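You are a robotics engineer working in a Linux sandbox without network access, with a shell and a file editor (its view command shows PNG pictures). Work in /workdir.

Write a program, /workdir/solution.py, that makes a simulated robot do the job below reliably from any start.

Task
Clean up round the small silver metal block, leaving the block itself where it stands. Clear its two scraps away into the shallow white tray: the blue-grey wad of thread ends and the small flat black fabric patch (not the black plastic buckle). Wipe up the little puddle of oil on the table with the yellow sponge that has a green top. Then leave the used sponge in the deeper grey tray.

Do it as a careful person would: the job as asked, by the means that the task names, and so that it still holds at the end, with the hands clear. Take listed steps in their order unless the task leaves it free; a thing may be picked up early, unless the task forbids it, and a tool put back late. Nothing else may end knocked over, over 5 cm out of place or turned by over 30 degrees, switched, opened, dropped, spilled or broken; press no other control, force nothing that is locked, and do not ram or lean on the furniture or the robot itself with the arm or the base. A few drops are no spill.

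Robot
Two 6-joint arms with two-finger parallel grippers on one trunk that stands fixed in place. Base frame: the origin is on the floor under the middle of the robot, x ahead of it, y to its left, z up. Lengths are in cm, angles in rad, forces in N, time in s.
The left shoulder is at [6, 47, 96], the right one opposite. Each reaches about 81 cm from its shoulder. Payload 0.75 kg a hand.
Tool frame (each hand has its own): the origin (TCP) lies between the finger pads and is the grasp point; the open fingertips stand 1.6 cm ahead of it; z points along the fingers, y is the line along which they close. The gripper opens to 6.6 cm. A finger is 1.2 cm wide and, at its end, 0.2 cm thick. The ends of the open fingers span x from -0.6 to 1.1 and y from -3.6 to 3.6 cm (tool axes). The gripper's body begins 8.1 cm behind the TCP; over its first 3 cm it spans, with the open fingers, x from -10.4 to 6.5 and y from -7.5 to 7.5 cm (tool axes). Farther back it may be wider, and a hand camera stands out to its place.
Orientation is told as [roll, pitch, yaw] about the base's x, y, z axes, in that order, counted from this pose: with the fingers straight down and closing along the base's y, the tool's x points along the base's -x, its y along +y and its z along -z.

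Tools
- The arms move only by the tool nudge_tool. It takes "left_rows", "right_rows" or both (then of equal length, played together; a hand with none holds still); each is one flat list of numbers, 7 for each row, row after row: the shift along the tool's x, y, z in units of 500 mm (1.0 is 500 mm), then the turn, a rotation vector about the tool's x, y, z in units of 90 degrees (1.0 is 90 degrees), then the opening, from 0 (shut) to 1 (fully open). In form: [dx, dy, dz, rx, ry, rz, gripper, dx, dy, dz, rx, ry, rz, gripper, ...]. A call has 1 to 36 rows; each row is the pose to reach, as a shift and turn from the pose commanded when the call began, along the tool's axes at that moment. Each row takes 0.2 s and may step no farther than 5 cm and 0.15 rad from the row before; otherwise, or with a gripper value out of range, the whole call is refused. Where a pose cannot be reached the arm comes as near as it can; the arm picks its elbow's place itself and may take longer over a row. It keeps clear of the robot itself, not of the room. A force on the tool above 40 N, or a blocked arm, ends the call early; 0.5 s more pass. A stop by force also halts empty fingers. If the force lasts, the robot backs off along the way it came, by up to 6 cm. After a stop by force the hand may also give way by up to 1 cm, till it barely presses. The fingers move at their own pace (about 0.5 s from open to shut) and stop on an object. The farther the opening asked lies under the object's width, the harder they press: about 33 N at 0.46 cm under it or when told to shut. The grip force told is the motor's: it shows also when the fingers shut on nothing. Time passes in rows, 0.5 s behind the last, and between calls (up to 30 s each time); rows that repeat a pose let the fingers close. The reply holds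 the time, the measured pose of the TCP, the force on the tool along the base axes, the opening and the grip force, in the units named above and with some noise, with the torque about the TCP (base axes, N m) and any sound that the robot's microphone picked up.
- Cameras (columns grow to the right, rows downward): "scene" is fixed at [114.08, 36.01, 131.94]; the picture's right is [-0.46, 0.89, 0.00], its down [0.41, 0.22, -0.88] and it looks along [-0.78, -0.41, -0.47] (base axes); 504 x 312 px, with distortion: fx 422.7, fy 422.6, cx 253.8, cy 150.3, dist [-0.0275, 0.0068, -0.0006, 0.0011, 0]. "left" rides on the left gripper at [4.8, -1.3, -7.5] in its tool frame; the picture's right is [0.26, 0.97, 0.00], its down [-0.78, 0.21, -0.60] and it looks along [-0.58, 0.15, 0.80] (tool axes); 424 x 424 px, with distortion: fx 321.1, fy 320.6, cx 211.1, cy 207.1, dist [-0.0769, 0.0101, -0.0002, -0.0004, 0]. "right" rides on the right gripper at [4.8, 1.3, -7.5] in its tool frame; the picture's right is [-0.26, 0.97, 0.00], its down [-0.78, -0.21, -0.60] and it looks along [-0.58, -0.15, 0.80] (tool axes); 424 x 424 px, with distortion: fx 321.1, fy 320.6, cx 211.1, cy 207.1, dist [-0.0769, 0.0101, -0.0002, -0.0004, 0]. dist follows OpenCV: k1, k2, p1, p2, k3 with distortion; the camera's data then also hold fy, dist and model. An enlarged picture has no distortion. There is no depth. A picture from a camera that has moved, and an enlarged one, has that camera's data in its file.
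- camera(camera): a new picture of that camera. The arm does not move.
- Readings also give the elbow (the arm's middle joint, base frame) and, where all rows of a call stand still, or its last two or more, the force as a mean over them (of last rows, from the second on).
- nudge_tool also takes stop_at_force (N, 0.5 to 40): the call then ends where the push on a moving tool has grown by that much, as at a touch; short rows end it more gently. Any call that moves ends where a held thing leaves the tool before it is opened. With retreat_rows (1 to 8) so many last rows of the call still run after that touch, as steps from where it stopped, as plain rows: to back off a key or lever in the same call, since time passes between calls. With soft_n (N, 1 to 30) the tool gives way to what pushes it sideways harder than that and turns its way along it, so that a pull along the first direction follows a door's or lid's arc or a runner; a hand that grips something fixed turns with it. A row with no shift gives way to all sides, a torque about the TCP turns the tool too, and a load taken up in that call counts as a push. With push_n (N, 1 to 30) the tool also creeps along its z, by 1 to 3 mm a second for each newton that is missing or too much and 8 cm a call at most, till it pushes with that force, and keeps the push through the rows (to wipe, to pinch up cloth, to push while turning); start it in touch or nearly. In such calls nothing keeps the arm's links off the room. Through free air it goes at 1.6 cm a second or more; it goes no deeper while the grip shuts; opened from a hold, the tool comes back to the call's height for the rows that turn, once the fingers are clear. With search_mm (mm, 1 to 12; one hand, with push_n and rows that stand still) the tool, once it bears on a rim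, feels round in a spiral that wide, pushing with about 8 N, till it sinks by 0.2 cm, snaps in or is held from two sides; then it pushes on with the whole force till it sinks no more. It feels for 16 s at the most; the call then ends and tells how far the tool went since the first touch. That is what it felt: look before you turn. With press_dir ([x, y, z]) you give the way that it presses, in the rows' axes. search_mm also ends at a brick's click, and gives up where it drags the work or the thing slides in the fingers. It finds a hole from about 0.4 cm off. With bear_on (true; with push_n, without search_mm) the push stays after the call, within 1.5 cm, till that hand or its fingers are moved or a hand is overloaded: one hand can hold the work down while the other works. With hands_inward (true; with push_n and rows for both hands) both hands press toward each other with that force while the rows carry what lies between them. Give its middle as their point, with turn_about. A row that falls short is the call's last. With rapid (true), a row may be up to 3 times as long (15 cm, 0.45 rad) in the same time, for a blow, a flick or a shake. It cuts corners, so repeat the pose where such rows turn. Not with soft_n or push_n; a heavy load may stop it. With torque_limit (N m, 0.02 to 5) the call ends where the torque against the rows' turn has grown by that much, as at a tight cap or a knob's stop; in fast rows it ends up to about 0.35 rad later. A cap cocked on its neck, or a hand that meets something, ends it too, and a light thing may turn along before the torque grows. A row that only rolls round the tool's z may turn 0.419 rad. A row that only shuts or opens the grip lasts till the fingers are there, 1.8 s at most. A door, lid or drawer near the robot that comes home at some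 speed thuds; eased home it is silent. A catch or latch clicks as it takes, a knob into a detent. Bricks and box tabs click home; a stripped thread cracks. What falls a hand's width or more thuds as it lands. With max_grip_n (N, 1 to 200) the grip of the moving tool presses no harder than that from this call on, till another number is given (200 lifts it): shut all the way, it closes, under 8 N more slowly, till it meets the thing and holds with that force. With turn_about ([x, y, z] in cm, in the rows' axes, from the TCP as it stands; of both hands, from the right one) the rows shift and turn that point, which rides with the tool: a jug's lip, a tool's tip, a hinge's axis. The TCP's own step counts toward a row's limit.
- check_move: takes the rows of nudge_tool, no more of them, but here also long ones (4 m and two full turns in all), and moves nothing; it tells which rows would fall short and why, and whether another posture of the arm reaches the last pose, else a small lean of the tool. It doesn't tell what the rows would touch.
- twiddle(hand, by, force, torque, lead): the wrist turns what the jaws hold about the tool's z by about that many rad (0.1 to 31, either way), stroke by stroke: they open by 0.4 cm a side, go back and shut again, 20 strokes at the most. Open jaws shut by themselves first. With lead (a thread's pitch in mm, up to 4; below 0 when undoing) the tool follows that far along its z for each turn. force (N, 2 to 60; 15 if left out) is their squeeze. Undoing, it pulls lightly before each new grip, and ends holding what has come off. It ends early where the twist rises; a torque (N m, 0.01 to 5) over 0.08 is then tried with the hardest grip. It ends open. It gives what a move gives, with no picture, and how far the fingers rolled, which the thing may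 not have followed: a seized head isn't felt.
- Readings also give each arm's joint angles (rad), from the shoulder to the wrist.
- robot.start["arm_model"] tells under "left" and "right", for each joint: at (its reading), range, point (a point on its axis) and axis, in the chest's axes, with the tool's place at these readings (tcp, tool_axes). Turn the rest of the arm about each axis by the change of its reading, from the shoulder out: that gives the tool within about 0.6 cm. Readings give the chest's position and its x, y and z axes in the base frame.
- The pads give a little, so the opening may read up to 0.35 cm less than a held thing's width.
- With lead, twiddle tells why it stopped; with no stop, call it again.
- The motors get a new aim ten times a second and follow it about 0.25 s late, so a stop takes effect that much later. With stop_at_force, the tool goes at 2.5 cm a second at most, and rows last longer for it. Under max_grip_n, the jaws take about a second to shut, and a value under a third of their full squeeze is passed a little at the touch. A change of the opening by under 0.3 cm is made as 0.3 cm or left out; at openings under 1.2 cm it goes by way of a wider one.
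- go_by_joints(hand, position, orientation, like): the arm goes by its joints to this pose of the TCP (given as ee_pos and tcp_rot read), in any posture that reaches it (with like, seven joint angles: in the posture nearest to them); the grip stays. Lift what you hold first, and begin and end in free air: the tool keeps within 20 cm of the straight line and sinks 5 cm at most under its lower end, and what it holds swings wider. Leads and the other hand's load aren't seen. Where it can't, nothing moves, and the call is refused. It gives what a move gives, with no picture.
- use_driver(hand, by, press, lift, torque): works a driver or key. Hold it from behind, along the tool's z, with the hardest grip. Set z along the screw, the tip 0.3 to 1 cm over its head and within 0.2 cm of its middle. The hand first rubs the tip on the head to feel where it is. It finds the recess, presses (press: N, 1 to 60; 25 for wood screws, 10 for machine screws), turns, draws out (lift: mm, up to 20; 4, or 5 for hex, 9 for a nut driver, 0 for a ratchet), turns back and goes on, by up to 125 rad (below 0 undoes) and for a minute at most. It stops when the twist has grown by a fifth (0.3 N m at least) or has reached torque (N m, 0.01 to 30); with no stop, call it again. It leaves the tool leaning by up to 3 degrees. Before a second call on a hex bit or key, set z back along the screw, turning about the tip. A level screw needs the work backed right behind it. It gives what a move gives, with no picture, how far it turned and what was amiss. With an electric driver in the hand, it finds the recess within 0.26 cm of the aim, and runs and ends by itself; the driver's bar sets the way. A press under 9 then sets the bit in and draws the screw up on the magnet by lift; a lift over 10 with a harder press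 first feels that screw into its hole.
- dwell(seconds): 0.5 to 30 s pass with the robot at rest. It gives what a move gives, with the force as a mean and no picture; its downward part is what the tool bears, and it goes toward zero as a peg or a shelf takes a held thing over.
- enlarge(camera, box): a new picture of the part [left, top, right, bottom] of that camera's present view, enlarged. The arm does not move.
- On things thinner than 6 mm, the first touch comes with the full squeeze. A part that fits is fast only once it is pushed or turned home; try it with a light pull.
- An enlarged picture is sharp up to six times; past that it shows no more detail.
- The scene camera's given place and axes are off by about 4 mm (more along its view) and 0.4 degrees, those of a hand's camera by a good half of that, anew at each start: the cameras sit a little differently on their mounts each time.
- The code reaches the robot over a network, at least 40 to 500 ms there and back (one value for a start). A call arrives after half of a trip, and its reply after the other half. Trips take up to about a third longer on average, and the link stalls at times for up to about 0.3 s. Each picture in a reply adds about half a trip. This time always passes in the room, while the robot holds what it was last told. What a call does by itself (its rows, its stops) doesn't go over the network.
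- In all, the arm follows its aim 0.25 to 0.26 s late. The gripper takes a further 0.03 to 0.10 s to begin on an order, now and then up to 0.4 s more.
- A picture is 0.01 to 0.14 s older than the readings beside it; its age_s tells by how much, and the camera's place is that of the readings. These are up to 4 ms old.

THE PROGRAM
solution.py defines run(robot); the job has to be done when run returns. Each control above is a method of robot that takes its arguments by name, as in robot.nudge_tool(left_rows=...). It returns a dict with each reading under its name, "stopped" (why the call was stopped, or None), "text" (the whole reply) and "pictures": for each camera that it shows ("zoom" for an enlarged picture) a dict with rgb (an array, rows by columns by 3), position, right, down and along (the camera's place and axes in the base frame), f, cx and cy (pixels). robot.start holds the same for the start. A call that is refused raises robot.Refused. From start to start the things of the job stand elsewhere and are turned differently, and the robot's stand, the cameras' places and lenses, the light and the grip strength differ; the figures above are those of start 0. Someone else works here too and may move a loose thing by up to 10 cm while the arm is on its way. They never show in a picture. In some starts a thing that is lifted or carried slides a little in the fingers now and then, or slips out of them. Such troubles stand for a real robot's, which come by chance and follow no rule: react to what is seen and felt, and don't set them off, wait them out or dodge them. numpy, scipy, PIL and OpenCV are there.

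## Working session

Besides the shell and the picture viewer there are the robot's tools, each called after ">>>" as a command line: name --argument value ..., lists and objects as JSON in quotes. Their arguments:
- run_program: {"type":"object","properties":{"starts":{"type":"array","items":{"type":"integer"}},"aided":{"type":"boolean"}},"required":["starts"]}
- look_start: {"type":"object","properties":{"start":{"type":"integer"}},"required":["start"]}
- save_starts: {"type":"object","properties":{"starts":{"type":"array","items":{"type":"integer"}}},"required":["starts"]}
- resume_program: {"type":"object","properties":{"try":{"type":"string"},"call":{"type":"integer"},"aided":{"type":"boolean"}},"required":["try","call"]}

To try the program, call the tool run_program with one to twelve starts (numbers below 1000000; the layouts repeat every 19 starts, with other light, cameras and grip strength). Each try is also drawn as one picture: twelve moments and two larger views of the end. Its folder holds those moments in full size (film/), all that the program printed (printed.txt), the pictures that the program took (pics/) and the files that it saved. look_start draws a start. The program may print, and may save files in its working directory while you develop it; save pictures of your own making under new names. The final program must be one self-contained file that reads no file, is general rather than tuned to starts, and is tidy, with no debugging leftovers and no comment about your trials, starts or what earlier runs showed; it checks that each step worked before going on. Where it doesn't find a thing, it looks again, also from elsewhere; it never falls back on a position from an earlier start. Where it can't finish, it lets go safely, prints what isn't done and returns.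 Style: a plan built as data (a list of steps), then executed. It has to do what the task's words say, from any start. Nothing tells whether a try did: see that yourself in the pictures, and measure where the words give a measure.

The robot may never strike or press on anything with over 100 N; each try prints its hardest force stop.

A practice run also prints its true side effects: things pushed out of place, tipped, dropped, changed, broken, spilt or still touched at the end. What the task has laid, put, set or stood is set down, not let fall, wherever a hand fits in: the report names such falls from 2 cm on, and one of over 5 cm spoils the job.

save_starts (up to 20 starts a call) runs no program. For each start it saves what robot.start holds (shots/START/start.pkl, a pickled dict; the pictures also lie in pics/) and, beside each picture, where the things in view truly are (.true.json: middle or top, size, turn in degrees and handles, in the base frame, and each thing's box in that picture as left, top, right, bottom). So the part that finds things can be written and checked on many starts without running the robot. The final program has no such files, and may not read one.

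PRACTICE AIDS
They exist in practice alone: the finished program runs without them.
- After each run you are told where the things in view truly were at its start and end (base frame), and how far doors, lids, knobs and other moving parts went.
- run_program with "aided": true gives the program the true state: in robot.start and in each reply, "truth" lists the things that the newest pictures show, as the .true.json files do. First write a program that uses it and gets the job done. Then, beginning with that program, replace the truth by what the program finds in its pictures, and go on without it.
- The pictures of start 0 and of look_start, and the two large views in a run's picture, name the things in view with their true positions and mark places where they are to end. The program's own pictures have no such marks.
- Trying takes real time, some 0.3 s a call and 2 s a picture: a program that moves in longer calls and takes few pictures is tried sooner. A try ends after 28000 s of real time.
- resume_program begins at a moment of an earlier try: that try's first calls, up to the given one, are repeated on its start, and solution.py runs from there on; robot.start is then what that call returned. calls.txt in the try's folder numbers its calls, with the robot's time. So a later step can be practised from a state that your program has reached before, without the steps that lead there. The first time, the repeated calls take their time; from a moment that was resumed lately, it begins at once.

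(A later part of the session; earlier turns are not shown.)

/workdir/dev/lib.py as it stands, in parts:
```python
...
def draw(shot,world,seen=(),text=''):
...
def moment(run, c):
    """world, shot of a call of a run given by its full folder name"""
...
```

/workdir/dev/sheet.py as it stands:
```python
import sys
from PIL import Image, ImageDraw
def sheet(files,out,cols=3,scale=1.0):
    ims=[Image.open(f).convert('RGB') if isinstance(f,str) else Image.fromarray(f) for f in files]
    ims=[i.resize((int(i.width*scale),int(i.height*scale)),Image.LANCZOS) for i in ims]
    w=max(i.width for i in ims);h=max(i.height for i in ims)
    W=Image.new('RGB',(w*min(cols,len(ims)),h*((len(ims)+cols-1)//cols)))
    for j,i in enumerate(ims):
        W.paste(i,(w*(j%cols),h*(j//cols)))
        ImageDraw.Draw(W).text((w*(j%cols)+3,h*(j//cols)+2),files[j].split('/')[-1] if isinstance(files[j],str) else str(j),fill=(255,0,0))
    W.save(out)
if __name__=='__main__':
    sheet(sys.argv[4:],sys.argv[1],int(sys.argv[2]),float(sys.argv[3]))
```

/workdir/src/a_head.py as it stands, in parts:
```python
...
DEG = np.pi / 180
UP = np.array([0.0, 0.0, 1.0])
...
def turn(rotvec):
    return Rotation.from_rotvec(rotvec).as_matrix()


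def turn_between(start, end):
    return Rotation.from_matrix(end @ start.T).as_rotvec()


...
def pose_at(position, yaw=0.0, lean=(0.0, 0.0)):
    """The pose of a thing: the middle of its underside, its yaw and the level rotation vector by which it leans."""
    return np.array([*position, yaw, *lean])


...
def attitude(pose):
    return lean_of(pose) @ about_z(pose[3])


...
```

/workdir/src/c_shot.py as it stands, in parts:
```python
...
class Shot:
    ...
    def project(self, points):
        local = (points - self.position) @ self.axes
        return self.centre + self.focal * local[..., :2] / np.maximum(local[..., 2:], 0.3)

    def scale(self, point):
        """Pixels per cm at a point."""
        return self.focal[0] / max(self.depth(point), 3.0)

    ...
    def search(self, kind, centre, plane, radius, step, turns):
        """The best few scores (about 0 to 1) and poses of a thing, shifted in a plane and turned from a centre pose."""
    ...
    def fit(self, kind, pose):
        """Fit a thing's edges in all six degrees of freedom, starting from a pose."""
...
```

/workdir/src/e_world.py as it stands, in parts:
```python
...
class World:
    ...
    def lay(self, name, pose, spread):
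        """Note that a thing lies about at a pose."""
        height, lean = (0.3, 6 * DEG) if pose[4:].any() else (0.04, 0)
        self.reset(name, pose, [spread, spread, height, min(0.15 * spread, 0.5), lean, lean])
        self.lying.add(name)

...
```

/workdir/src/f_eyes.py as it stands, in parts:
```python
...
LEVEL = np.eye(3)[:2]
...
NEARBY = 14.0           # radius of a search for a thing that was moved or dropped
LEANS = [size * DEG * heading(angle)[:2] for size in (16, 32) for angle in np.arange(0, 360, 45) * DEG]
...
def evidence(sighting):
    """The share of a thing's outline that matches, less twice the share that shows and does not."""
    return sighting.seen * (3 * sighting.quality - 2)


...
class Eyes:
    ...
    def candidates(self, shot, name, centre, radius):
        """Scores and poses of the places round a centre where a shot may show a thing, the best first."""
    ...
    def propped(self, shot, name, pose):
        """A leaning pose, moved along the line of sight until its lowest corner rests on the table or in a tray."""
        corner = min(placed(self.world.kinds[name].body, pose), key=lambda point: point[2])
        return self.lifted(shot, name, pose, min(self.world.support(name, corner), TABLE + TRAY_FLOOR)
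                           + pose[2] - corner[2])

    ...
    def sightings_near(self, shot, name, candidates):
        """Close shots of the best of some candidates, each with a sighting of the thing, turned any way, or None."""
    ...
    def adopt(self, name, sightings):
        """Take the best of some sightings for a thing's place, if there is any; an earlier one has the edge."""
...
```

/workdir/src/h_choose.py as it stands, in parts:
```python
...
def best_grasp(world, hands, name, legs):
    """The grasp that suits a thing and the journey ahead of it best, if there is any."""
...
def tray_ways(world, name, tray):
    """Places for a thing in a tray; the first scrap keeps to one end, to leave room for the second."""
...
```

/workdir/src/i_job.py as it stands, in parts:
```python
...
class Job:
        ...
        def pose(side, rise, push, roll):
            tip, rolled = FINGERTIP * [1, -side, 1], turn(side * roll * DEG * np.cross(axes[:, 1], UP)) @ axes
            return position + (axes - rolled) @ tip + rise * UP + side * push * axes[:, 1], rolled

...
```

```bash
cd /workdir; for s in 46 42 41; do echo == $s; cat runs/016_start$s/printed.txt | cut -c1-260; sed -n '/DROP/,$p' runs/016_start$s/dbg.txt | grep  "adopt\|DROP\|!!" | cut -c1-200 | head -40; done; cat dev/t18.py
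```

```text
== 46
DROP wad [{'name': 'wad of thread ends', 'centre': [59.1, -36.0, 81.9], 'corners': [[58.7, -32.1, 81.9], [55.7, -34.2, 81.9], [59.5, -39.8, 81.9], [62.5, -37.8, 81.9]], 'top_z': 83.3}]
Trying to put the wad of thread ends in the white tray: the right arm was stopped: the held thing left the tool.
DROP patch [{'name': 'hook patch', 'centre': [55.0, -24.1, 81.2], 'size': [5.0, 4.0, 0.6], 'yaw': 15.0, 'tilt': 29, 'foot_top_z': [80.0, 82.5]}]
Trying to put the fabric patch in the white tray: the right arm was stopped: the held thing left the tool.
Trying to put the fabric patch in the white tray: the patch lies where it cannot be taken.
Trying to put the fabric patch in the white tray: the patch lies where it cannot be taken.
Trying to put the fabric patch in the white tray: the patch lies where it cannot be taken.
Trying to put the fabric patch in the white tray: the patch lies where it cannot be taken.
Trying to put the fabric patch in the white tray: the patch lies where it cannot be taken.
Not done: put the fabric patch in the white tray; wipe up the oil; put the sponge in the grey tray; check the work.
>> DROP wad 11 14 T[59.1, -36.0, 81.9]y124^83.3
!! carry the right arm was stopped: the held thing left the tool
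65 adopt sponge True spong 0.76/0.80/1.0 0.76/0.80/1.0 x0 [ 47.04 -10.72  80.     2.4 ] T[47.0, -10.3, 81.6]y-43.0t0
66 adopt block True block 0.82/0.99/0.9 x1 [ 62.19 -14.42  79.99   0.  ] 
67 adopt white tray True white 0.49/0.94/1.0 x0 [ 55.56 -36.03  80.     1.73] T[55.3, -35.6, 80.9]y99.0t0
71 adopt grey tray True grey  0.43/0.88/0.9 0.45/0.88/0.9 0.27/0.88/0.9 0.45/0.88/0.9 0.26/0.88/0.9 0.28/0.88/0.9 x0 [46.01  8.53 80.    3.08] T[46.0, 8.9, 81.7]y-94.0t0
74 adopt wad True wad *0.30/0.81/1.0 *0.57/0.81/1.0 *0.37/0.81/1.0 *0.36/0.81/1.0 0.48/0.49/1.0 0.43/0.57/1.0 0.38/0.54/1.0 0.41/0.55/1.0 x5 [ 59.15 -36.22  80.35  -1.01] T[59.1, -36.0, 81.9]y124^83.3
75 adopt patch True patch 0.78/0.97/1.0 x0 [ 58.5  -14.19  82.19   0.  ] T[58.5, -14.0, 82.5]y0.0t0
85 adopt white tray True white 0.56/0.98/1.0 x0 [ 55.42 -35.84  80.     1.73] T[55.3, -35.6, 80.9]y99.0t0
>> DROP patch 6 11 T[55.0, -24.1, 81.2]y15.0t29
!! carry the right arm was stopped: the held thing left the tool
94 adopt sponge True spong 0.78/0.82/1.0 0.78/0.82/1.0 x0 [ 46.92 -10.53  80.01   2.4 ] T[47.0, -10.3, 81.6]y-43.0t0
95 adopt block True block 0.81/0.99/1.0 x3 [ 62.11 -13.91  79.97  -0.  ] 
96 adopt white tray True white 0.48/0.92/0.9 x0 [ 55.44 -35.85  80.     1.73] T[55.3, -35.6, 80.9]y99.0t0
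100 adopt grey tray True grey  0.45/0.88/0.9 0.45/0.88/0.9 0.30/0.88/0.9 0.44/0.87/0.9 0.32/0.87/0.9 0.29/0.88/0.9 x0 [45.88  8.73 80.    3.08] T[46.0, 8.9, 81.7]y-94.0t0
103 adopt wad True wad *0.64/0.81/1.0 *0.60/0.81/1.0 *0.36/0.81/1.0 *0.36/0.81/1.0 0.46/0.48/1.0 0.39/0.57/1.0 x0 [ 59.22 -36.22  80.34  -0.99] T[59.1, -36.0, 81.9]y124^83.3
106 adopt patch False patch 0.35/0.44/1.0 0.37/0.43/1.0 0.28/0.42/1.0 0.26/0.44/1.0  T[55.0, -24.1, 81.2]y15.0t29
107 adopt patch False  T[55.0, -24.1, 81.2]y15.0t29
110 adopt patch False patch 0.47/0.55/1.0 0.38/0.76/1.0 0.36/0.79/1.0 0.37/0.59/1.0 x215  T[55.0, -24.1, 81.2]y15.0t29
114 adopt patch False  T[55.0, -24.1, 81.2]y15.0t29
!! locate the patch was not found
116 adopt patch False  T[55.0, -24.1, 81.2]y15.0t29
119 adopt patch True patch 0.49/0.79/1.0 0.39/0.62/1.0 0.42/0.81/1.0 0.41/0.79/1.0 0.49/0.79/1.0 0.39/0.62/1.0 0.42/0.81/1.0 0.41/0.79/1.0 x14 [78.17  5.44 80.    3.16] T[55.0, -24.1, 81.2]y15.0t29
!! pick the patch lies where it cannot be taken
123 adopt sponge True spong 0.78/0.82/1.0 0.78/0.83/1.0 x0 [ 46.97 -10.56  80.01   2.4 ] T[47.0, -10.3, 81.6]y-43.0t0
124 adopt block True block 0.81/0.99/1.0 x1 [ 62.16 -13.92  79.96  -0.02] 
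127 adopt white tray True white 0.49/0.91/0.9 0.32/0.53/0.9 0.31/0.79/0.9 0.38/0.95/0.9 x0 [ 55.44 -35.89  80.01   1.73] T[55.3, -35.6, 80.9]y99.0t0
131 adopt grey tray True grey  0.45/0.88/0.9 0.44/0.88/0.9 0.26/0.57/0.9 0.44/0.87/0.9 0.26/0.57/0.9 0.29/0.86/0.9 x0 [45.97  8.69 80.    3.08] T[46.0, 8.9, 81.7]y-94.0t0
134 adopt wad True wad *0.64/0.81/1.0 *0.64/0.81/1.0 *0.34/0.81/1.0 *0.34/0.81/1.0 0.46/0.56/1.0 0.40/0.56/1.0 0.44/0.48/1.0 0.33/0.54/1.0 x0 [ 59.22 -36.28  80.34  -0.98] T[59.1, -36.0, 81.9]y124^83.
138 adopt patch True patch 0.09 0.32/0.62/0.5 0.23/0.94/0.5 0.23/0.52/0.7 0.21/0.54/0.8 0.31/0.55/0.4 0.24/0.82/0.5 0.31/0.80/0.5 0.23/0.49/0.7 x0 [77.21  6.92 80.   -0.01] T[55.0, -24.1, 81.2]y15.0t2
!! pick the patch lies where it cannot be taken
141 adopt sponge True spong 0.79/0.82/1.0 0.78/0.82/1.0 x0 [ 46.97 -10.56  80.01   2.4 ] T[47.0, -10.3, 81.6]y-43.0t0
142 adopt block True block 0.82/0.99/1.0 x1 [ 62.15 -13.91  79.96  -0.02] 
145 adopt white tray True white 0.48/0.91/0.9 0.32/0.53/0.9 0.31/0.84/0.9 0.39/0.94/0.9 x0 [ 55.45 -35.88  80.01   1.73] T[55.3, -35.6, 80.9]y99.0t0
149 adopt grey tray True grey  0.45/0.88/0.9 0.44/0.88/0.9 0.29/0.88/0.9 0.44/0.88/0.9 0.31/0.88/0.9 0.28/0.88/0.9 x0 [45.96  8.71 80.    3.08] T[46.0, 8.9, 81.7]y-94.0t0
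152 adopt wad True wad *0.64/0.81/1.0 *0.63/0.81/1.0 *0.35/0.81/1.0 *0.36/0.81/1.0 *0.30/0.53/1.0 0.47/0.56/1.0 0.40/0.57/1.0 x0 [ 59.23 -36.28  80.34  -0.98] T[59.1, -36.0, 81.9]y124^83.3
153 adopt patch True patch 0.37/0.92/0.4 x0 [77.23  6.94 80.   -0.01] T[55.0, -24.1, 81.2]y15.0t29
!! pick the patch lies where it cannot be taken
156 adopt sponge True spong 0.78/0.83/1.0 0.78/0.84/1.0 x0 [ 46.98 -10.55  80.01   2.4 ] T[47.0, -10.3, 81.6]y-43.0t0
157 adopt block True block 0.82/0.99/1.0 x1 [ 62.15 -13.9   79.96  -0.02] 
== 42
DROP wad [{'name': 'wad of thread ends', 'centre': [60.4, -24.6, 81.9], 'corners': [[57.6, -21.9, 81.9], [56.6, -25.4, 81.9], [63.2, -27.2, 81.9], [64.1, -23.7, 81.9]], 'top_z': 83.3}]
Trying to put the wad of thread ends in the white tray: the right arm was stopped: the held thing left the tool.
DROP patch [{'name': 'hook patch', 'centre': [58.0, -24.4, 83.7], 'size': [5.0, 4.0, 0.6], 'yaw': -5.0, 'tilt': 1, 'foot_top_z': [83.3, 84.0]}]
Trying to put the fabric patch in the white tray: the right arm was stopped: the held thing left the tool.
Trying to put the fabric patch in the white tray: the patch lies where it cannot be taken.
Trying to put the fabric patch in the white tray: the patch lies where it cannot be taken.
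Trying to put the fabric patch in the white tray: the patch lies where it cannot be taken.
Trying to put the fabric patch in the white tray: the patch lies where it cannot be taken.
Trying to put the fabric patch in the white tray: the patch lies where it cannot be taken.
Not done: put the fabric patch in the white tray; wipe up the oil; put the sponge in the grey tray; check the work.
>> DROP wad 9 10 T[60.4, -24.6, 81.9]y165^83.3
!! carry the right arm was stopped: the held thing left the tool
36 adopt sponge True spong 0.90/1.00/1.0 x0 [48.13 -0.21 79.99  2.61] T[47.9, -0.4, 81.6]y-31.0t0
37 adopt block True block 0.77/1.00/0.9 x2 [62.38 -8.94 80.   -0.01] 
38 adopt white tray True white 0.83/1.00/0.9 x0 [ 61.32 -28.61  80.     0.93] 
42 adopt grey tray True grey  0.48/0.91/0.8 0.50/0.90/0.8 0.33/0.90/0.8 0.45/0.90/0.8 0.34/0.90/0.8 x0 [47.99 24.63 80.01  1.28] T[47.8, 24.3, 81.7]y164.0t0
45 adopt wad True wad *0.20/1.00/1.0 *0.79/1.00/1.0 x0 [ 60.75 -24.46  80.35   2.87] T[60.4, -24.6, 81.9]y165^83.3
46 adopt patch True patch 0.86/1.00/1.0 x0 [58.85 -8.9  82.2  -0.  ] T[58.5, -9.0, 82.5]y0.0t0
56 adopt white tray True white 0.82/1.00/0.9 x0 [ 61.37 -28.58  80.     0.93] T[61.0, -28.7, 80.9]y-127.0t0
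>> DROP patch 8 13 T[58.0, -24.4, 83.7]y-5.0t1
!! carry the right arm was stopped: the held thing left the tool
64 adopt sponge True spong 0.90/1.00/1.0 x0 [48.18 -0.15 79.99  2.61] T[47.9, -0.4, 81.6]y-31.0t0
65 adopt block True block 0.78/1.00/1.0 x4 [62.47 -9.14 79.96  0.  ] 
66 adopt white tray True white 0.80/1.00/0.9 x0 [ 61.37 -28.58  80.     0.93] 
70 adopt grey tray True grey  0.47/0.91/0.8 0.51/0.90/0.8 0.32/0.90/0.8 0.45/0.90/0.8 0.34/0.90/0.8 x0 [48.04 24.7  80.01  1.28] T[47.8, 24.3, 81.7]y164.0t0
73 adopt wad True wad *0.38/0.83/1.0 *0.31/0.56/1.0 *0.21/0.61/1.0 0.34/0.55/1.0 0.23/0.56/1.0 x1 [ 60.48 -24.51  80.38   2.83] T[60.0, -24.7, 81.9]y165^83.3
74 adopt patch False patch 0.12  T[58.0, -24.4, 83.7]y-5.0t1
76 adopt patch True patch 0.39/0.84/0.6 0.43/0.49/0.8 0.23/0.84/0.6 0.30/0.85/0.6 x9 [ 54.28 -23.8   80.     3.04] T[58.0, -24.4, 83.7]y-5.0t1
!! pick the patch lies where it cannot be taken
77 adopt sponge True spong 0.90/1.00/1.0 x0 [48.2  -0.17 79.98  2.61] T[47.9, -0.4, 81.6]y-31.0t0
78 adopt block True block 0.82/1.00/1.0 x1 [62.49 -9.17 79.96  0.01] 
79 adopt white tray True white 0.81/1.00/0.9 x0 [ 61.38 -28.58  80.     0.93] 
83 adopt grey tray True grey  0.47/0.90/0.8 0.50/0.90/0.8 0.33/0.90/0.8 0.46/0.90/0.8 0.35/0.90/0.8 x0 [48.05 24.69 80.01  1.28] T[47.8, 24.3, 81.7]y164.0t0
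87 adopt wad True wad *0.39/0.83/1.0 *0.31/0.58/1.0 *0.39/0.84/1.0 *0.20/0.52/1.0 *0.28/0.55/1.0 0.33/0.53/1.0 0.24/0.52/1.0 0.25/0.68/1.0 0.25/0.69/1.0 *0.30/0.62/1.0 *0.21/0.55/1.0 *0.29/0.93/0.8 x1
90 adopt patch True patch 0.40/0.64/0.7 0.40/0.77/0.5 0.42/0.48/0.8 0.29/0.71/0.8 0.31/0.48/0.8 x4 [ 54.2  -23.8   80.01   3.04] T[58.0, -24.4, 83.7]y-5.0t1
!! pick the patch lies where it cannot be taken
91 adopt sponge True spong 0.90/1.00/1.0 x0 [48.2  -0.17 79.98  2.61] T[47.9, -0.4, 81.6]y-31.0t0
92 adopt block True block 0.80/1.00/1.0 x1 [62.49 -9.19 79.96  0.02] 
93 adopt white tray True white 0.81/1.00/0.9 x0 [ 61.38 -28.59  80.     0.93] 
97 adopt grey tray True grey  0.48/0.90/0.8 0.50/0.90/0.8 0.33/0.90/0.8 0.45/0.90/0.8 0.34/0.90/0.8 x0 [48.06 24.67 80.01  1.28] T[47.8, 24.3, 81.7]y164.0t0
101 adopt wad True wad *0.38/0.83/1.0 *0.29/0.56/1.0 *0.37/0.84/1.0 *0.21/0.55/1.0 *0.27/0.56/1.0 0.33/0.58/1.0 0.24/0.52/1.0 0.22/0.70/1.0 0.25/0.68/1.0 *0.30/0.56/1.0 *0.29/0.55/1.0 *0.20/0.50/1.0 *
104 adopt patch True patch 0.38/0.80/0.5 0.38/0.83/0.5 0.39/0.49/0.8 0.28/0.70/0.8 0.28/0.49/0.8 x4 [ 54.18 -23.8   80.01   3.04] T[58.0, -24.4, 83.7]y-5.0t1
!! pick the patch lies where it cannot be taken
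105 adopt sponge True spong 0.90/1.00/1.0 x0 [48.2  -0.18 79.98  2.61] T[47.9, -0.4, 81.6]y-31.0t0
106 adopt block True block 0.77/1.00/1.0 x1 [62.49 -9.2  79.96  0.02] 
107 adopt white tray True white 0.81/1.00/0.9 x0 [ 61.38 -28.59  80.     0.93] 
111 adopt grey tray True grey  0.47/0.91/0.8 0.51/0.90/0.8 0.33/0.90/0.8 0.45/0.90/0.8 0.34/0.90/0.8 x0 [48.06 24.66 80.01  1.28] T[47.8, 24.3, 81.7]y164.0t0
115 adopt wad True wad *0.39/0.83/1.0 *0.28/0.57/1.0 *0.39/0.83/1.0 *0.26/0.57/1.0 *0.27/0.58/1.0 0.33/0.72/1.0 0.24/0.70/1.0 0.25/0.70/1.0 0.20/0.61/1.0 *0.30/0.57/1.0 *0.29/0.83/1.0 *0.21/0.57/1.0 *
118 adopt patch True patch 0.38/0.81/0.6 0.39/0.82/0.6 0.39/0.48/0.8 0.28/0.71/0.9 0.28/0.41/0.9 x6 [ 54.22 -23.81  80.01   3.04] T[58.0, -24.4, 83.7]y-5.0t1
!! pick the patch lies where it cannot be taken
== 41
DROP wad [{'name': 'wad of thread ends', 'centre': [69.6, -17.6, 81.5], 'corners': [[66.6, -15.1, 81.5], [65.9, -18.7, 81.5], [72.6, -20.0, 81.5], [73.2, -16.4, 81.5]], 'top_z': 82.9}]
Trying to put the wad of thread ends in the white tray: the right arm was stopped: the held thing left the tool.
Trying to put the wad of thread ends in the white tray: the wad lies where it cannot be taken.
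Trying to put the wad of thread ends in the white tray: the wad lies where it cannot be taken.
Trying to put the wad of thread ends in the white tray: the wad lies where it cannot be taken.
Trying to put the wad of thread ends in the white tray: the wad lies where it cannot be taken.
Trying to put the wad of thread ends in the white tray: the wad lies where it cannot be taken.
Not done: put the wad of thread ends in the white tray; put the fabric patch in the white tray; wipe up the oil; put the sponge in the grey tray; check the work.
>> DROP wad 5 11 T[69.6, -17.6, 81.5]y169^82.9
!! carry the right arm was stopped: the held thing left the tool
35 adopt sponge True spong 0.91/1.00/1.0 x0 [46.88  3.11 79.99  0.19] T[46.9, 2.7, 81.6]y11.0t0
36 adopt block True block 0.84/1.00/0.8 x0 [62.05 -8.82 80.   -0.01] 
37 adopt white tray True white 0.82/0.99/0.8 x0 [ 68.35 -30.68  80.01   1.72] 
42 adopt grey tray True grey  0.64/0.91/0.9 0.65/0.91/0.9 0.44/0.91/0.9 0.57/0.91/0.9 0.45/0.91/0.9 0.38/0.91/0.9 0.58/0.91/0.9 0.45/0.91/0.9 x0 [58.97 23.79 80.    2.08] T[58.9, 23.3, 81.7]y-150.0t0
46 adopt wad True wad *0.06 *0.58/0.76/1.0 *0.36/0.54/1.0 *0.31/0.77/1.0 0.41/0.52/1.0 0.40/0.54/1.0 0.37/0.53/1.0 0.26/0.53/1.0 *0.65/0.77/1.0 *0.34/0.52/1.0 *0.28/0.78/1.0 0.42/0.50/1.0 0.42/0.47/1.
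47 adopt patch True patch 0.91/1.00/1.0 x0 [58.55 -8.81 82.2  -0.  ] T[58.5, -9.0, 82.5]y0.0t0
!! pick the wad lies where it cannot be taken
48 adopt sponge True spong 0.91/1.00/1.0 x0 [46.89  3.1  79.99  0.19] T[46.9, 2.7, 81.6]y11.0t0
49 adopt block True block 0.84/1.00/0.8 x0 [62.05 -8.83 80.   -0.01] 
50 adopt white tray True white 0.82/0.99/0.8 x0 [ 68.36 -30.68  80.01   1.72] 
55 adopt grey tray True grey  0.66/0.91/0.9 0.64/0.92/0.9 0.44/0.92/0.9 0.58/0.91/0.9 0.45/0.91/0.9 0.57/0.91/0.9 0.45/0.91/0.9 x0 [58.98 23.78 80.    2.08] T[58.9, 23.3, 81.7]y-150.0t0
58 adopt wad True wad *0.66/0.78/1.0 *0.66/0.78/1.0 *0.34/0.53/1.0 0.40/0.54/1.0 0.40/0.51/1.0 0.36/0.53/1.0 0.38/0.51/1.0 x0 [ 69.6  -17.48  80.     2.95] T[69.6, -17.6, 81.5]y169^82.9
59 adopt patch True patch 0.91/1.00/1.0 x0 [58.55 -8.82 82.2  -0.  ] T[58.5, -9.0, 82.5]y0.0t0
!! pick the wad lies where it cannot be taken
60 adopt sponge True spong 0.91/1.00/1.0 x0 [46.9   3.09 79.99  0.19] T[46.9, 2.7, 81.6]y11.0t0
61 adopt block True block 0.84/1.00/0.8 x0 [62.05 -8.83 80.   -0.01] 
62 adopt white tray True white 0.83/0.99/0.8 x0 [ 68.36 -30.69  80.01   1.72] 
67 adopt grey tray True grey  0.66/0.91/0.9 0.65/0.91/0.9 0.44/0.91/0.9 0.57/0.90/0.9 0.45/0.90/0.9 0.58/0.91/0.9 0.46/0.91/0.9 x0 [58.98 23.76 80.    2.08] T[58.9, 23.3, 81.7]y-150.0t0
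70 adopt wad True wad *0.66/0.76/1.0 *0.66/0.77/1.0 *0.34/0.53/1.0 0.38/0.56/1.0 0.41/0.50/1.0 0.35/0.53/1.0 0.37/0.52/1.0 x0 [ 69.6  -17.48  80.     2.95] T[69.6, -17.6, 81.5]y169^82.9
71 adopt patch True patch 0.91/1.00/1.0 x0 [58.55 -8.82 82.2  -0.  ] T[58.5, -9.0, 82.5]y0.0t0
!! pick the wad lies where it cannot be taken
72 adopt sponge True spong 0.91/1.00/1.0 x0 [46.9   3.09 79.99  0.19] T[46.9, 2.7, 81.6]y11.0t0
73 adopt block True block 0.84/1.00/0.8 x0 [62.05 -8.83 80.   -0.01] 
74 adopt white tray True white 0.83/0.99/0.8 x0 [ 68.36 -30.69  80.01   1.72] 
79 adopt grey tray True grey  0.66/0.91/0.9 0.65/0.92/0.9 0.45/0.92/0.9 0.57/0.91/0.9 0.46/0.91/0.9 0.38/0.91/0.9 0.58/0.92/0.9 0.46/0.91/0.9 x0 [58.99 23.75 80.    2.08] T[58.9, 23.3, 81.7]y-150.0t0
82 adopt wad True wad *0.66/0.77/1.0 *0.66/0.77/1.0 *0.34/0.52/1.0 0.44/0.53/1.0 0.40/0.48/1.0 0.33/0.50/1.0 x0 [ 69.61 -17.49  80.     2.95] T[69.6, -17.6, 81.5]y169^82.9
83 adopt patch True patch 0.91/1.00/1.0 x0 [58.56 -8.83 82.2  -0.  ] T[58.5, -9.0, 82.5]y0.0t0
!! pick the wad lies where it cannot be taken
84 adopt sponge True spong 0.91/1.00/1.0 x0 [46.9   3.09 79.98  0.19] T[46.9, 2.7, 81.6]y11.0t0
85 adopt block True block 0.84/1.00/0.8 x0 [62.06 -8.84 80.   -0.01] 
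86 adopt white tray True white 0.82/0.99/0.8 x0 [ 68.36 -30.7   80.01   1.72] 
91 adopt grey tray True grey  0.66/0.91/0.9 0.65/0.91/0.9 0.45/0.91/0.9 0.57/0.91/0.9 0.46/0.91/0.9 0.38/0.91/0.9 0.58/0.91/0.9 0.47/0.91/0.9 x0 [58.99 23.74 80.    2.08] T[58.9, 23.3, 81.7]y-150.0t0
94 adopt wad True wad *0.66/0.77/1.0 *0.66/0.78/1.0 *0.35/0.52/1.0 0.40/0.55/1.0 0.41/0.50/1.0 0.35/0.53/1.0 0.37/0.48/1.0 x0 [ 69.61 -17.49  80.     2.95] T[69.6, -17.6, 81.5]y169^82.9
95 adopt patch True patch 0.91/1.00/1.0 x0 [58.56 -8.83 82.2  -0.  ] T[58.5, -9.0, 82.5]y0.0t0
!! pick the wad lies where it cannot be taken
from lib import *
class Dry(Job):
    def __init__(s,w,oil):
        s.world=w;s.puddle=oil;s.hold=None;s.out=''
        s.arms={h:type('A',(),{'hand':h}) for h in SHOULDERS}
    def held_pose(s): return s.at
    def pick(s,name,g):
        w=s.world
        if g is None: raise Trouble('no grasp')
        s.hold=first_hold(w,name,g);w.lying.discard(name);s.at=w[name];tl=grasp_pose(name,w[name],g)
        s.out+=f'\n   {name} {g.hand[0]} c{g.cost:.1f} az{wrap(w[name][3]+g.turn)/DEG:.0f} t{g.tilt/DEG:.0f} st{worst_strain(w,g.hand,[tl,backed(tl,(0,4)),backed(tl,NEAR_LOOK)]):.2f} gap{hand_clearance(w,tl,name,g):.1f} '
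    def carry_to_best(s,ways):
        w,hold=s.world,s.hold;way=best_way(w,hold,s.at,ways);q=way.poses[0];P=carry_path(w,hold,s.at,q);tl=[tool_for(hold,p) for p in way.poses]
        z=(P[0][0]+P[0][1]@hold.offset)[2]-80;s.at=way.poses[-1]
        s.out+=f'-> c{way.cost:.1f} ({q[0]:.0f},{q[1]:.0f}) az{wrap(q[3]+hold.grasp.turn)/DEG:.0f} h{z:.1f} st{worst_strain(w,hold.grasp.hand,P+tl):.2f} gap{min(hand_clearance(w,t,hold.name,hold.grasp) for t in tl):.1f} '
        if len(tl)>1: s.out+=f'oval{np.linalg.norm(way.poses[0]-way.poses[6])/2:.1f} '
        return way.poses
    def put(s,pose): s.world.lay(s.hold.name,pose,.1);s.hold=None
def dry(i,T=None):
    st=pickle.load(open(f'shots/{i}/start.pkl','rb'));T=T or start_truth(i);w=World(st)
    T.setdefault('white tray',np.array([55,-32,80,0.]))
    for n,p in T.items(): w.lay(n,p,.1)
    t=time.time();oil=np.array([[60,T['block'][1]+12,80.]])+ring(5,4.4,2,0);j=Dry(w,oil)
    try:
        for name in CARRIED:
            tray=HOMES[name];hand=j.hand_for(tray)
            if name=='sponge':
                ways=wiping_ways(w,oil);j.take(name,[(hand,[ways,tray_ways(w,name,tray)]),(other_hand(hand),[ways])]);j.carry_to_best(ways)
            j.take(name,[(hand,[tray_ways(w,name,tray)])]);q=j.carry_to_best(tray_ways(w,name,tray))[0];j.put(q)
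            j.out+=f'm{margin_in(w,name,q,tray):.1f} r{room_round(w,name,q,[tray]):.1f}'
    except Trouble as e: j.out+=f' FAIL {e}'
    print(i%19,j.out.replace('\n   patch',' | patch').replace('\n   wad','wad'),round(time.time()-t,1),flush=True)
if __name__=='__main__':
    for i in ([int(a) for a in sys.argv[1:]] or range(19,38)): dry(i)
```

```bash
cd /workdir; cat > dev/t40.py <<'EOF'
from lib import *
def test(run,call,name,true):
    w,e,shot=moment(run,call); w.touched={name}; e.closer=lambda s,p,r:s
    t=time.time(); c=e.candidates(shot,name,w[name],NEARBY); t1=time.time()-t
    print(run,call,'true',true,'cands',[(round(float(s),2),p[:4]) for s,p in c[:3]],round(t1,1))
    S=[(sh,s) for sh,s in e.sightings_near(shot,name,c) if s]
    for sh,s in S: print('    ',s.pose[:3],round(s.pose[3]/DEG),s.pose[4:]/DEG,f'q{s.quality:.2f} s{s.seen:.2f} ev{evidence(s):.2f}',s.offset[:3],s.offset[3:]/DEG)
    ok=e.adopt(name,S); print('  ->',ok,w[name][:3],w[name][3:]/DEG,round(time.time()-t,1))
    if ok:
        g=best_grasp(w,['right'],name,[tray_ways(w,name,'white tray')]); print('   grasp',g and (round(g.cost,2),round(g.turn/DEG),round(g.tilt/DEG),g.gap))
    return draw(shot,w,[name]*ok,f'{run} {call}')
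ims=[test(*a) for a in [('016_start43',143,'patch','62.3 -20 81.3 y57 t20'),('016_start43',148,'patch',''),('016_start46',106,'patch','55 -24.1 81.2 y15 t29'),('016_start46',110,'patch',''),('016_start42',76,'patch','58 -24.4 83.7 y-5'),('016_start41',46,'wad','69.6 -17.6 y169')]]
for k,im in enumerate(ims): cv2.imwrite(f'/tmp/o{k}.png',cv2.resize(im[...,::-1],(600,int(600*im.shape[0]/im.shape[1]))))
EOF
python3 dev/t40.py; python3 dev/sheet.py /tmp/s.png 3 1 /tmp/o[0-5].png
```

```text
016_start43 143 true 62.3 -20 81.3 y57 t20 cands [(0.39, array([ 62.54, -18.02,  80.  ,   2.36])), (0.32, array([ 59.74, -18.72,  80.  ,   1.05])), (0.31, array([ 62.54, -17.32,  80.  ,   2.36]))] 0.4
     [ 63.27 -19.83  81.19] 170 [-31.42  -1.08] q0.86 s1.00 ev0.57 [-0.11  0.2  -0.09] [ 0.  0. -0.]
     [ 62.87 -19.02  80.82] 150 [-18.65   2.55] q0.84 s1.00 ev0.52 [ 1.35 -2.61  1.2 ] [-0.05 -0.04 -0.09]
     [ 62.97 -19.25  80.94] 60 [-19.48   4.66] q0.86 s1.00 ev0.57 [ 0.16 -0.31  0.14] [-0.01 -0.04 -0.09]
     [ 62.88 -19.01  80.82] 72 [-19.55   5.92] q0.88 s1.00 ev0.62 [ 0.19 -0.43  0.2 ] [-0.56 -3.29 -7.12]
     [ 63.27 -19.83  81.19] 170 [-31.42  -1.07] q0.86 s1.00 ev0.57 [-0.11  0.21 -0.09] [0. 0. 0.]
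     [ 62.87 -19.03  80.83] 150 [-18.67   2.54] q0.84 s1.00 ev0.52 [ 1.35 -2.62  1.2 ] [-0.03 -0.03 -0.07]
     [ 62.97 -19.26  80.94] 60 [-19.48   4.65] q0.86 s1.00 ev0.57 [ 0.16 -0.31  0.14] [-0.    0.02  0.04]
     [ 62.88 -19.01  80.82] 73 [-19.54   5.97] q0.88 s1.00 ev0.65 [ 0.17 -0.39  0.18] [-0.6  -3.47 -7.43]
     [ 63.61 -20.43  81.46] 77 [-30.97  -3.28] q0.84 s1.00 ev0.52 [ 0.92 -1.76  0.81] [0.39 1.59 2.51]
     [ 62.87 -19.03  80.83] 150 [-18.68   2.55] q0.84 s1.00 ev0.52 [ 1.36 -2.62  1.21] [-0.01 -0.01 -0.02]
     [ 62.97 -19.26  80.94] 60 [-19.48   4.66] q0.86 s1.00 ev0.57 [ 0.16 -0.31  0.14] [0. 0. 0.]
     [ 62.88 -19.01  80.82] 73 [-19.54   5.94] q0.88 s1.00 ev0.65 [ 0.19 -0.42  0.2 ] [-0.58 -3.39 -7.29]
  -> True [ 63.24 -19.77  81.16] [170.24 -31.39  -1.06] 2.5
   grasp (np.float64(2.37), 265, 45, 0.0)
016_start43 148 true  cands [(0.59, array([ 63.24, -19.82,  80.  ,   1.05])), (0.31, array([ 63.94, -21.92,  80.  ,   2.62])), (0.15, array([ 66.04, -21.92,  80.  ,   0.79]))] 0.4
     [ 63.24 -19.82  80.  ] 234 [0. 0.] q0.68 s1.00 ev0.05 [-2.52  2.55  2.26] [-2.42 -2.6   5.32]
     [ 64.14 -20.52  80.  ] 262 [0. 0.] q0.71 s1.00 ev0.12 [-3.35  3.18  2.19] [ -1.81  -3.03 -22.84]
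  -> False [ 63.24 -19.82  80.  ] [234.   0.   0.] 1.7
016_start46 106 true 55 -24.1 81.2 y15 t29 cands [(0.57, array([ 54.91, -24.03,  80.  ,   0.  ])), (0.17, array([ 64.01, -31.03,  80.  ,   1.57])), (0.15, array([ 68.21, -21.93,  80.  ,   1.31]))] 0.3
  -> False [ 54.91 -24.73  80.  ] [17.83  0.    0.  ] 1.0
016_start46 110 true  cands [(0.49, array([ 54.91, -24.73,  80.  ,   0.26])), (0.17, array([ 51.41, -25.43,  80.  ,   0.  ])), (0.17, array([ 58.41, -26.13,  80.  ,   1.31]))] 0.4
     [ 56.71 -26.13  80.  ] 113 [0. 0.] q0.74 s1.00 ev0.23 [-3.26  4.15  2.69] [-2.57 -8.59  2.49]
     [ 54.91 -25.13  80.  ] 111 [0. 0.] q0.78 s1.00 ev0.33 [-3.63  5.66  4.64] [ 1.31 -5.8   2.68]
     [ 54.94 -24.52  80.89] 15 [-27.68  -7.45] q0.96 s1.00 ev0.88 [-0.16  0.23  0.17] [-0.03 -0.01 -0.01]
     [ 54.93 -24.51  80.89] 15 [-27.7   -7.51] q0.96 s1.00 ev0.88 [-0.15  0.21  0.16] [ 0.    0.02 -0.02]
     [ 54.94 -24.52  80.89] 15 [-27.7   -7.45] q0.96 s1.00 ev0.88 [-0.16  0.22  0.17] [-0.    0.   -0.02]
  -> True [ 54.87 -24.42  80.96] [ 15.01 -27.97  -7.91] 1.0
   grasp (np.float64(1.11), 90, 20, 0.0)
016_start42 76 true 58 -24.4 83.7 y-5 cands [(0.65, array([ 58.68, -24.33,  83.38,   0.  ])), (0.23, array([ 59.99, -24.99,  83.38,   2.88])), (0.1, array([ 64.3 , -16.69,  80.  ,   2.62]))] 0.3
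     [ 58.48 -24.33  83.38] 174 [0. 0.] q0.98 s0.47 ev0.45 [-0.07  0.01 -0.06] [ 0.63 -1.16  0.29]
     [ 58.68 -23.93  83.38] 8 [0. 0.] q0.98 s0.47 ev0.45 [-0.28 -0.39 -0.07] [  0.65  -1.21 -13.7 ]
     [ 58.68 -24.53  83.38] 164 [0. 0.] q0.98 s0.47 ev0.45 [-0.28  0.21 -0.07] [ 0.69 -1.21 10.24]
  -> True [ 58.53 -24.33  83.38] [174.75   0.     0.  ] 1.0
   grasp (np.float64(0.24), 180, 20, 0.0)
016_start41 46 true 69.6 -17.6 y169 cands [(0.73, array([ 69.5 , -17.52,  80.  ,   2.88])), (0.45, array([ 70.2 , -16.82,  80.  ,   0.  ])), (0.16, array([ 70.9 , -14.72,  80.  ,   1.57]))] 0.4
     [ 69.7  -17.52  80.  ] 169 [0. 0.] q0.76 s1.00 ev0.27 [-0.18  0.44 -0.32] [ 0.56 -0.16 -0.22]
     [ 69.5  -17.12  80.  ] 337 [0. 0.] q0.76 s1.00 ev0.27 [ 0.02  0.05 -0.33] [ 0.51 -0.16 11.75]
     [ 69.6  -17.42  80.  ] 168 [0. 0.] q0.76 s1.00 ev0.27 [-0.08  0.34 -0.32] [ 0.56 -0.17  0.77]
     [ 69.4  -16.82  80.  ] 156 [0. 0.] q0.76 s1.00 ev0.27 [ 0.12 -0.25 -0.33] [ 0.56 -0.21 12.72]
  -> True [ 69.6  -17.47  80.  ] [169.27   0.     0.  ] 2.0
   grasp (np.float64(4.06), 190, 45, 1.6)
```

View /tmp/s.png

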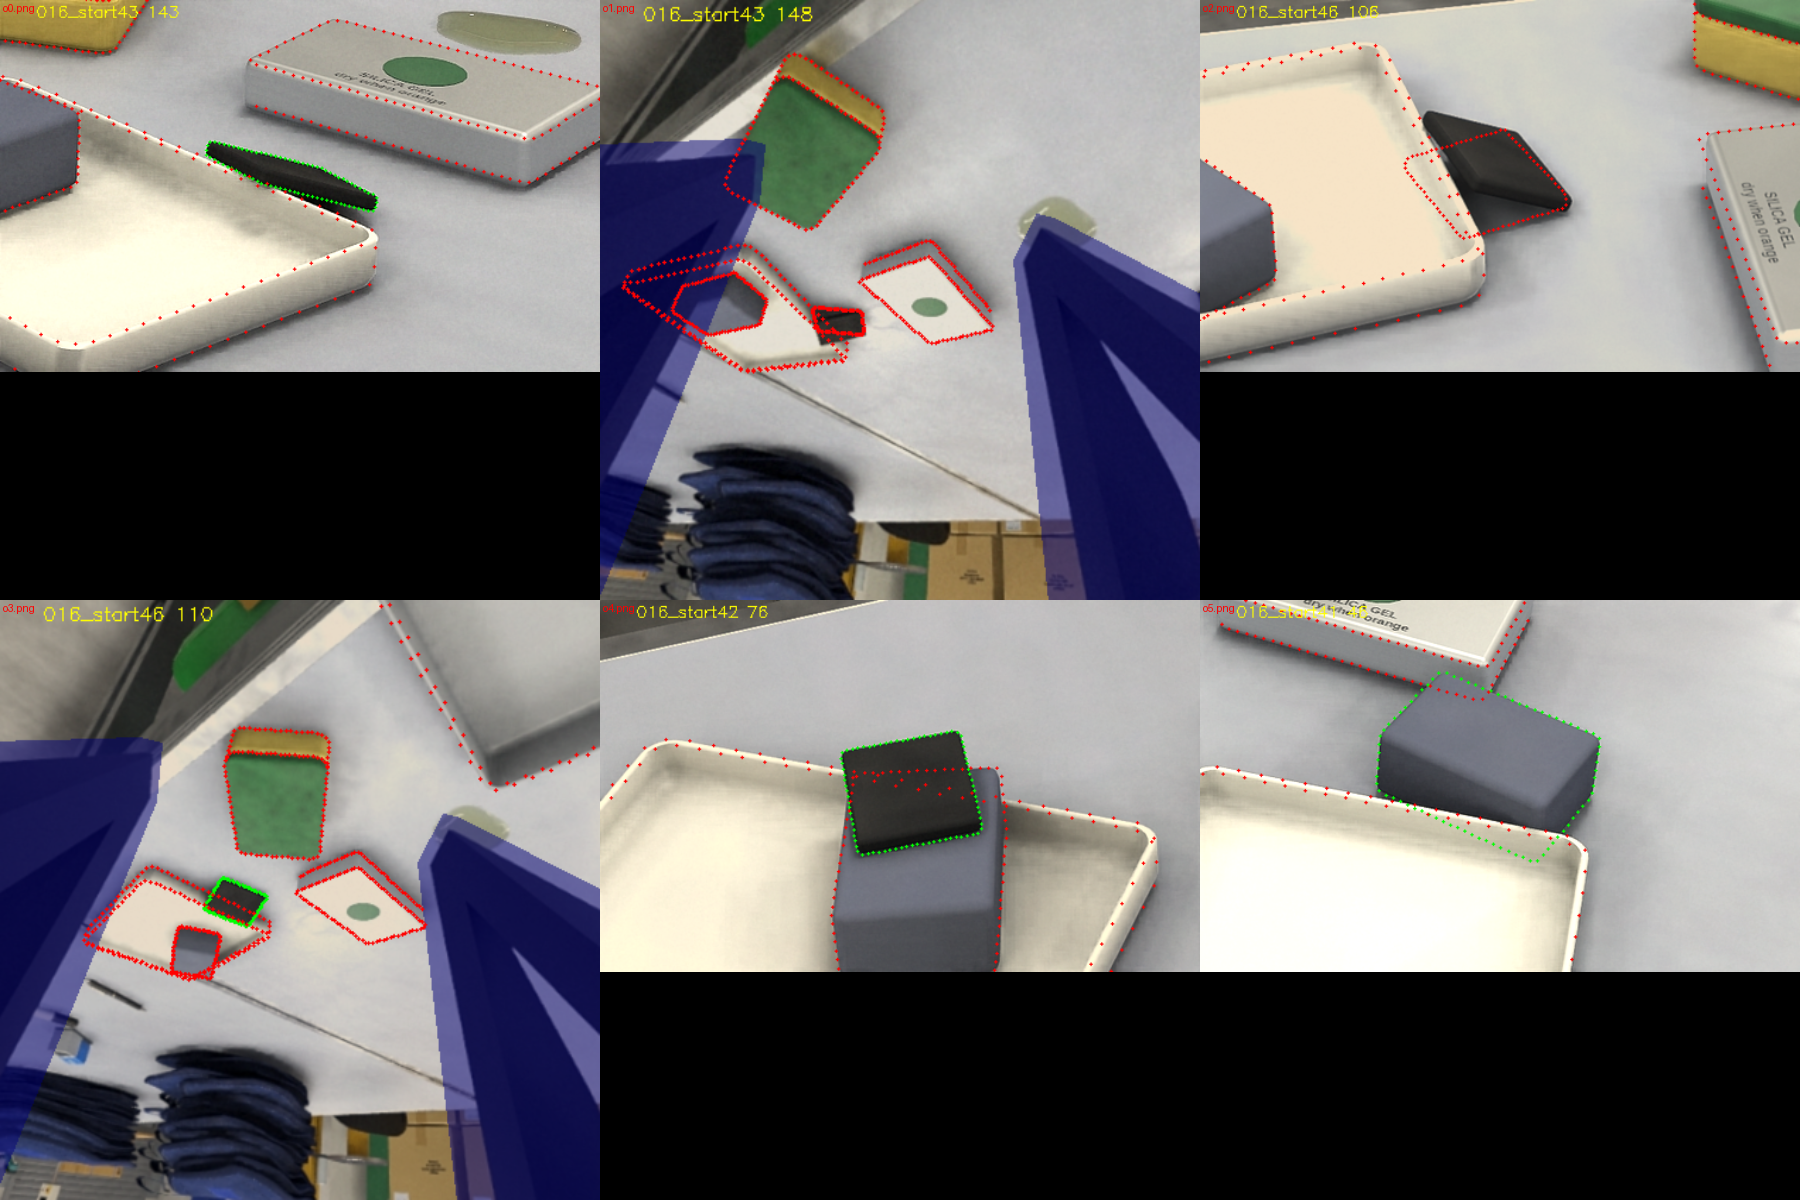

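```bash
cd /workdir; cat > dev/t41.py <<'EOF'
from lib import *
def test(run,call,name,true):
    w,e,shot=moment(run,call); w.touched={name}; e.closer=lambda s,p,r:s
    c=e.candidates(shot,name,w[name],NEARBY); pose=c[0][1]; kind=w.kinds[name]
    found = [shot.search(kind, e.propped(shot, name, pose_at(pose[:3], 0, lean)), LEVEL, 2.8, 0.4, np.arange(0,180,10)*DEG)[0] for lean in LEANS]
    print(run,call,true); ims=[]
    for score,pose in sorted(found,key=lambda p:-p[0])[:6]:
        print(f'  {score:.2f}',pose[:3],pose[3:]/DEG)
        for _ in range(4):
            if s := shot.fit(kind, pose):
                axes = turn(s.offset[3:]) @ attitude(pose)
                lean = np.cross(UP, axes[:, 2])[:2] / np.sinc(np.arccos(min(axes[2, 2], 1)) / np.pi)
                yaw = turn_between(np.eye(3), turn([*-lean, 0]) @ axes)[2]
                pose = e.propped(shot, name, pose_at(pose[:3] + s.offset[:3], yaw, lean))
        s=shot.fit(kind,pose); print('       ->',pose[:3],pose[3:]/DEG,s and (round(s.quality,2),s.offset[:3]))
        w.lay(name,pose,1); im=draw(shot,w,[name]); u=shot.project(pose[:3]).astype(int); r=int(5*shot.scale(pose[:3]))
        ims.append(cv2.resize(cv2.getRectSubPix(im,(2*r,2*r),(float(u[0]),float(u[1]))),(300,300)))
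    return np.hstack(ims)
ims=[test(*a) for a in [('016_start43',143,'patch','62.3 -20 81.3 y57 t20'),('016_start43',148,'patch',''),('016_start46',106,'patch','55 -24.1 81.2 y15 t29')]]
cv2.imwrite('/tmp/s.png',np.vstack(ims)[...,::-1])
EOF
python3 dev/t41.py
```

```text
016_start43 143 62.3 -20 81.3 y57 t20
  0.84 [ 63.23 -19.73  80.98] [160. -32.   0.]
       -> [ 63.27 -19.83  81.19] [170.14 -31.42  -1.08] (np.float64(0.86), array([-0.11,  0.2 , -0.09]))
  0.82 [ 62.7 -18.3  80.5] [140. -16.   0.]
       -> [ 62.87 -19.02  80.82] [150.44 -18.65   2.55] (np.float64(0.84), array([ 1.35, -2.61,  1.2 ]))
  0.57 [ 63.44 -19.35  80.81] [ 50.   -11.31  11.31]
       -> [ 62.97 -19.25  80.94] [ 59.95 -19.48   4.66] (np.float64(0.86), array([ 0.16, -0.31,  0.14]))
  0.41 [ 63.48 -21.39  81.56] [ 90.   -22.63  22.63]
       -> [ 62.88 -19.01  80.82] [ 72.46 -19.55   5.92] (np.float64(0.88), array([ 0.19, -0.43,  0.2 ]))
  0.35 [ 63.84 -19.75  80.81] [130.   -11.31 -11.31]
       -> [ 62.88 -19.04  80.83] [149.84 -18.66   2.47] (np.float64(0.85), array([ 1.3 , -2.53,  1.17]))
  0.31 [ 63.65 -20.2   80.64] [30.  0. 16.]
       -> [ 64.   -20.43  80.71] [20.17  1.91 14.07] (np.float64(0.34), array([ 0.35, -0.7 ,  0.34]))
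016_start43 148 
  0.71 [ 61.82 -18.27  81.56] [ 70.   -22.63 -22.63]
       -> [ 62.43 -18.93  81.18] [ 65.99 -21.2  -11.79] (np.float64(0.72), array([ 0.38, -0.39, -0.29]))
  0.71 [ 63.45 -19.99  80.5 ] [ 60. -16.   0.]
       -> [ 62.97 -19.32  81.03] [ 58.96 -20.9    2.86] (np.float64(0.78), array([ 0.37, -0.39, -0.3 ]))
  0.69 [ 62.9  -19.39  80.98] [ 50. -32.   0.]
       -> [ 62.5  -18.97  81.16] [ 64.31 -21.68  -8.82] (np.float64(0.75), array([ 0.32, -0.34, -0.27]))
  0.68 [ 62.7  -19.21  80.81] [ 60.   -11.31 -11.31]
       -> [ 63.08 -19.6   80.57] [ 62.78  -9.43 -10.52] (np.float64(0.59), array([-1.47,  1.56,  1.22]))
  0.57 [ 62.19 -19.06  81.25] [ 90.  -0. -32.]
       -> [ 62.45 -18.94  81.15] [ 65.76 -20.49 -12.44] (np.float64(0.73), array([ 0.28, -0.31, -0.23]))
  0.56 [ 62.89 -19.82  80.64] [ 80.  -0. -16.]
       -> [ 63.19 -19.72  80.48] [ 62.7   -7.52 -10.69] (np.float64(0.61), array([-1.82,  1.94,  1.53]))
016_start46 106 55 -24.1 81.2 y15 t29
  0.71 [ 55.62 -24.6   80.98] [ 20. -32.   0.]
       -> [ 55.23 -24.57  80.9 ] [ 10.93 -26.88  -3.64] (np.float64(0.65), array([ 1.57, -0.17,  1.02]))
  0.59 [ 55.28 -24.12  80.5 ] [ 10. -16.   0.]
       -> [ 55.09 -24.55  80.84] [ 10.29 -26.4   -4.58] (np.float64(0.63), array([ 1.81, -0.19,  1.15]))
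  0.48 [ 55.35 -24.17  80.81] [ 20.   -11.31  11.31]
       -> [ 56.29 -24.61  81.66] [ 28.17 -28.06  20.39] (np.float64(0.6), array([-2.54,  0.27, -1.61]))
  0.46 [ 56.15 -24.17  80.81] [  0.   -11.31 -11.31]
       -> [ 55.09 -24.55  80.84] [ 10.32 -26.37  -4.56] (np.float64(0.63), array([ 1.8 , -0.19,  1.14]))
  0.46 [ 54.52 -25.11  81.56] [170.   -22.63 -22.63]
       -> [ 55.09 -24.54  80.87] [-170.56  -25.87   -5.53] (np.float64(0.63), array([ 2.  , -0.22,  1.24]))
  0.45 [ 56.92 -24.71  81.56] [ 90.   -22.63  22.63]
       -> [ 56.76 -24.7   81.83] [113.37 -38.     4.27] (np.float64(0.62), array([-0.83,  0.09, -0.53]))
```

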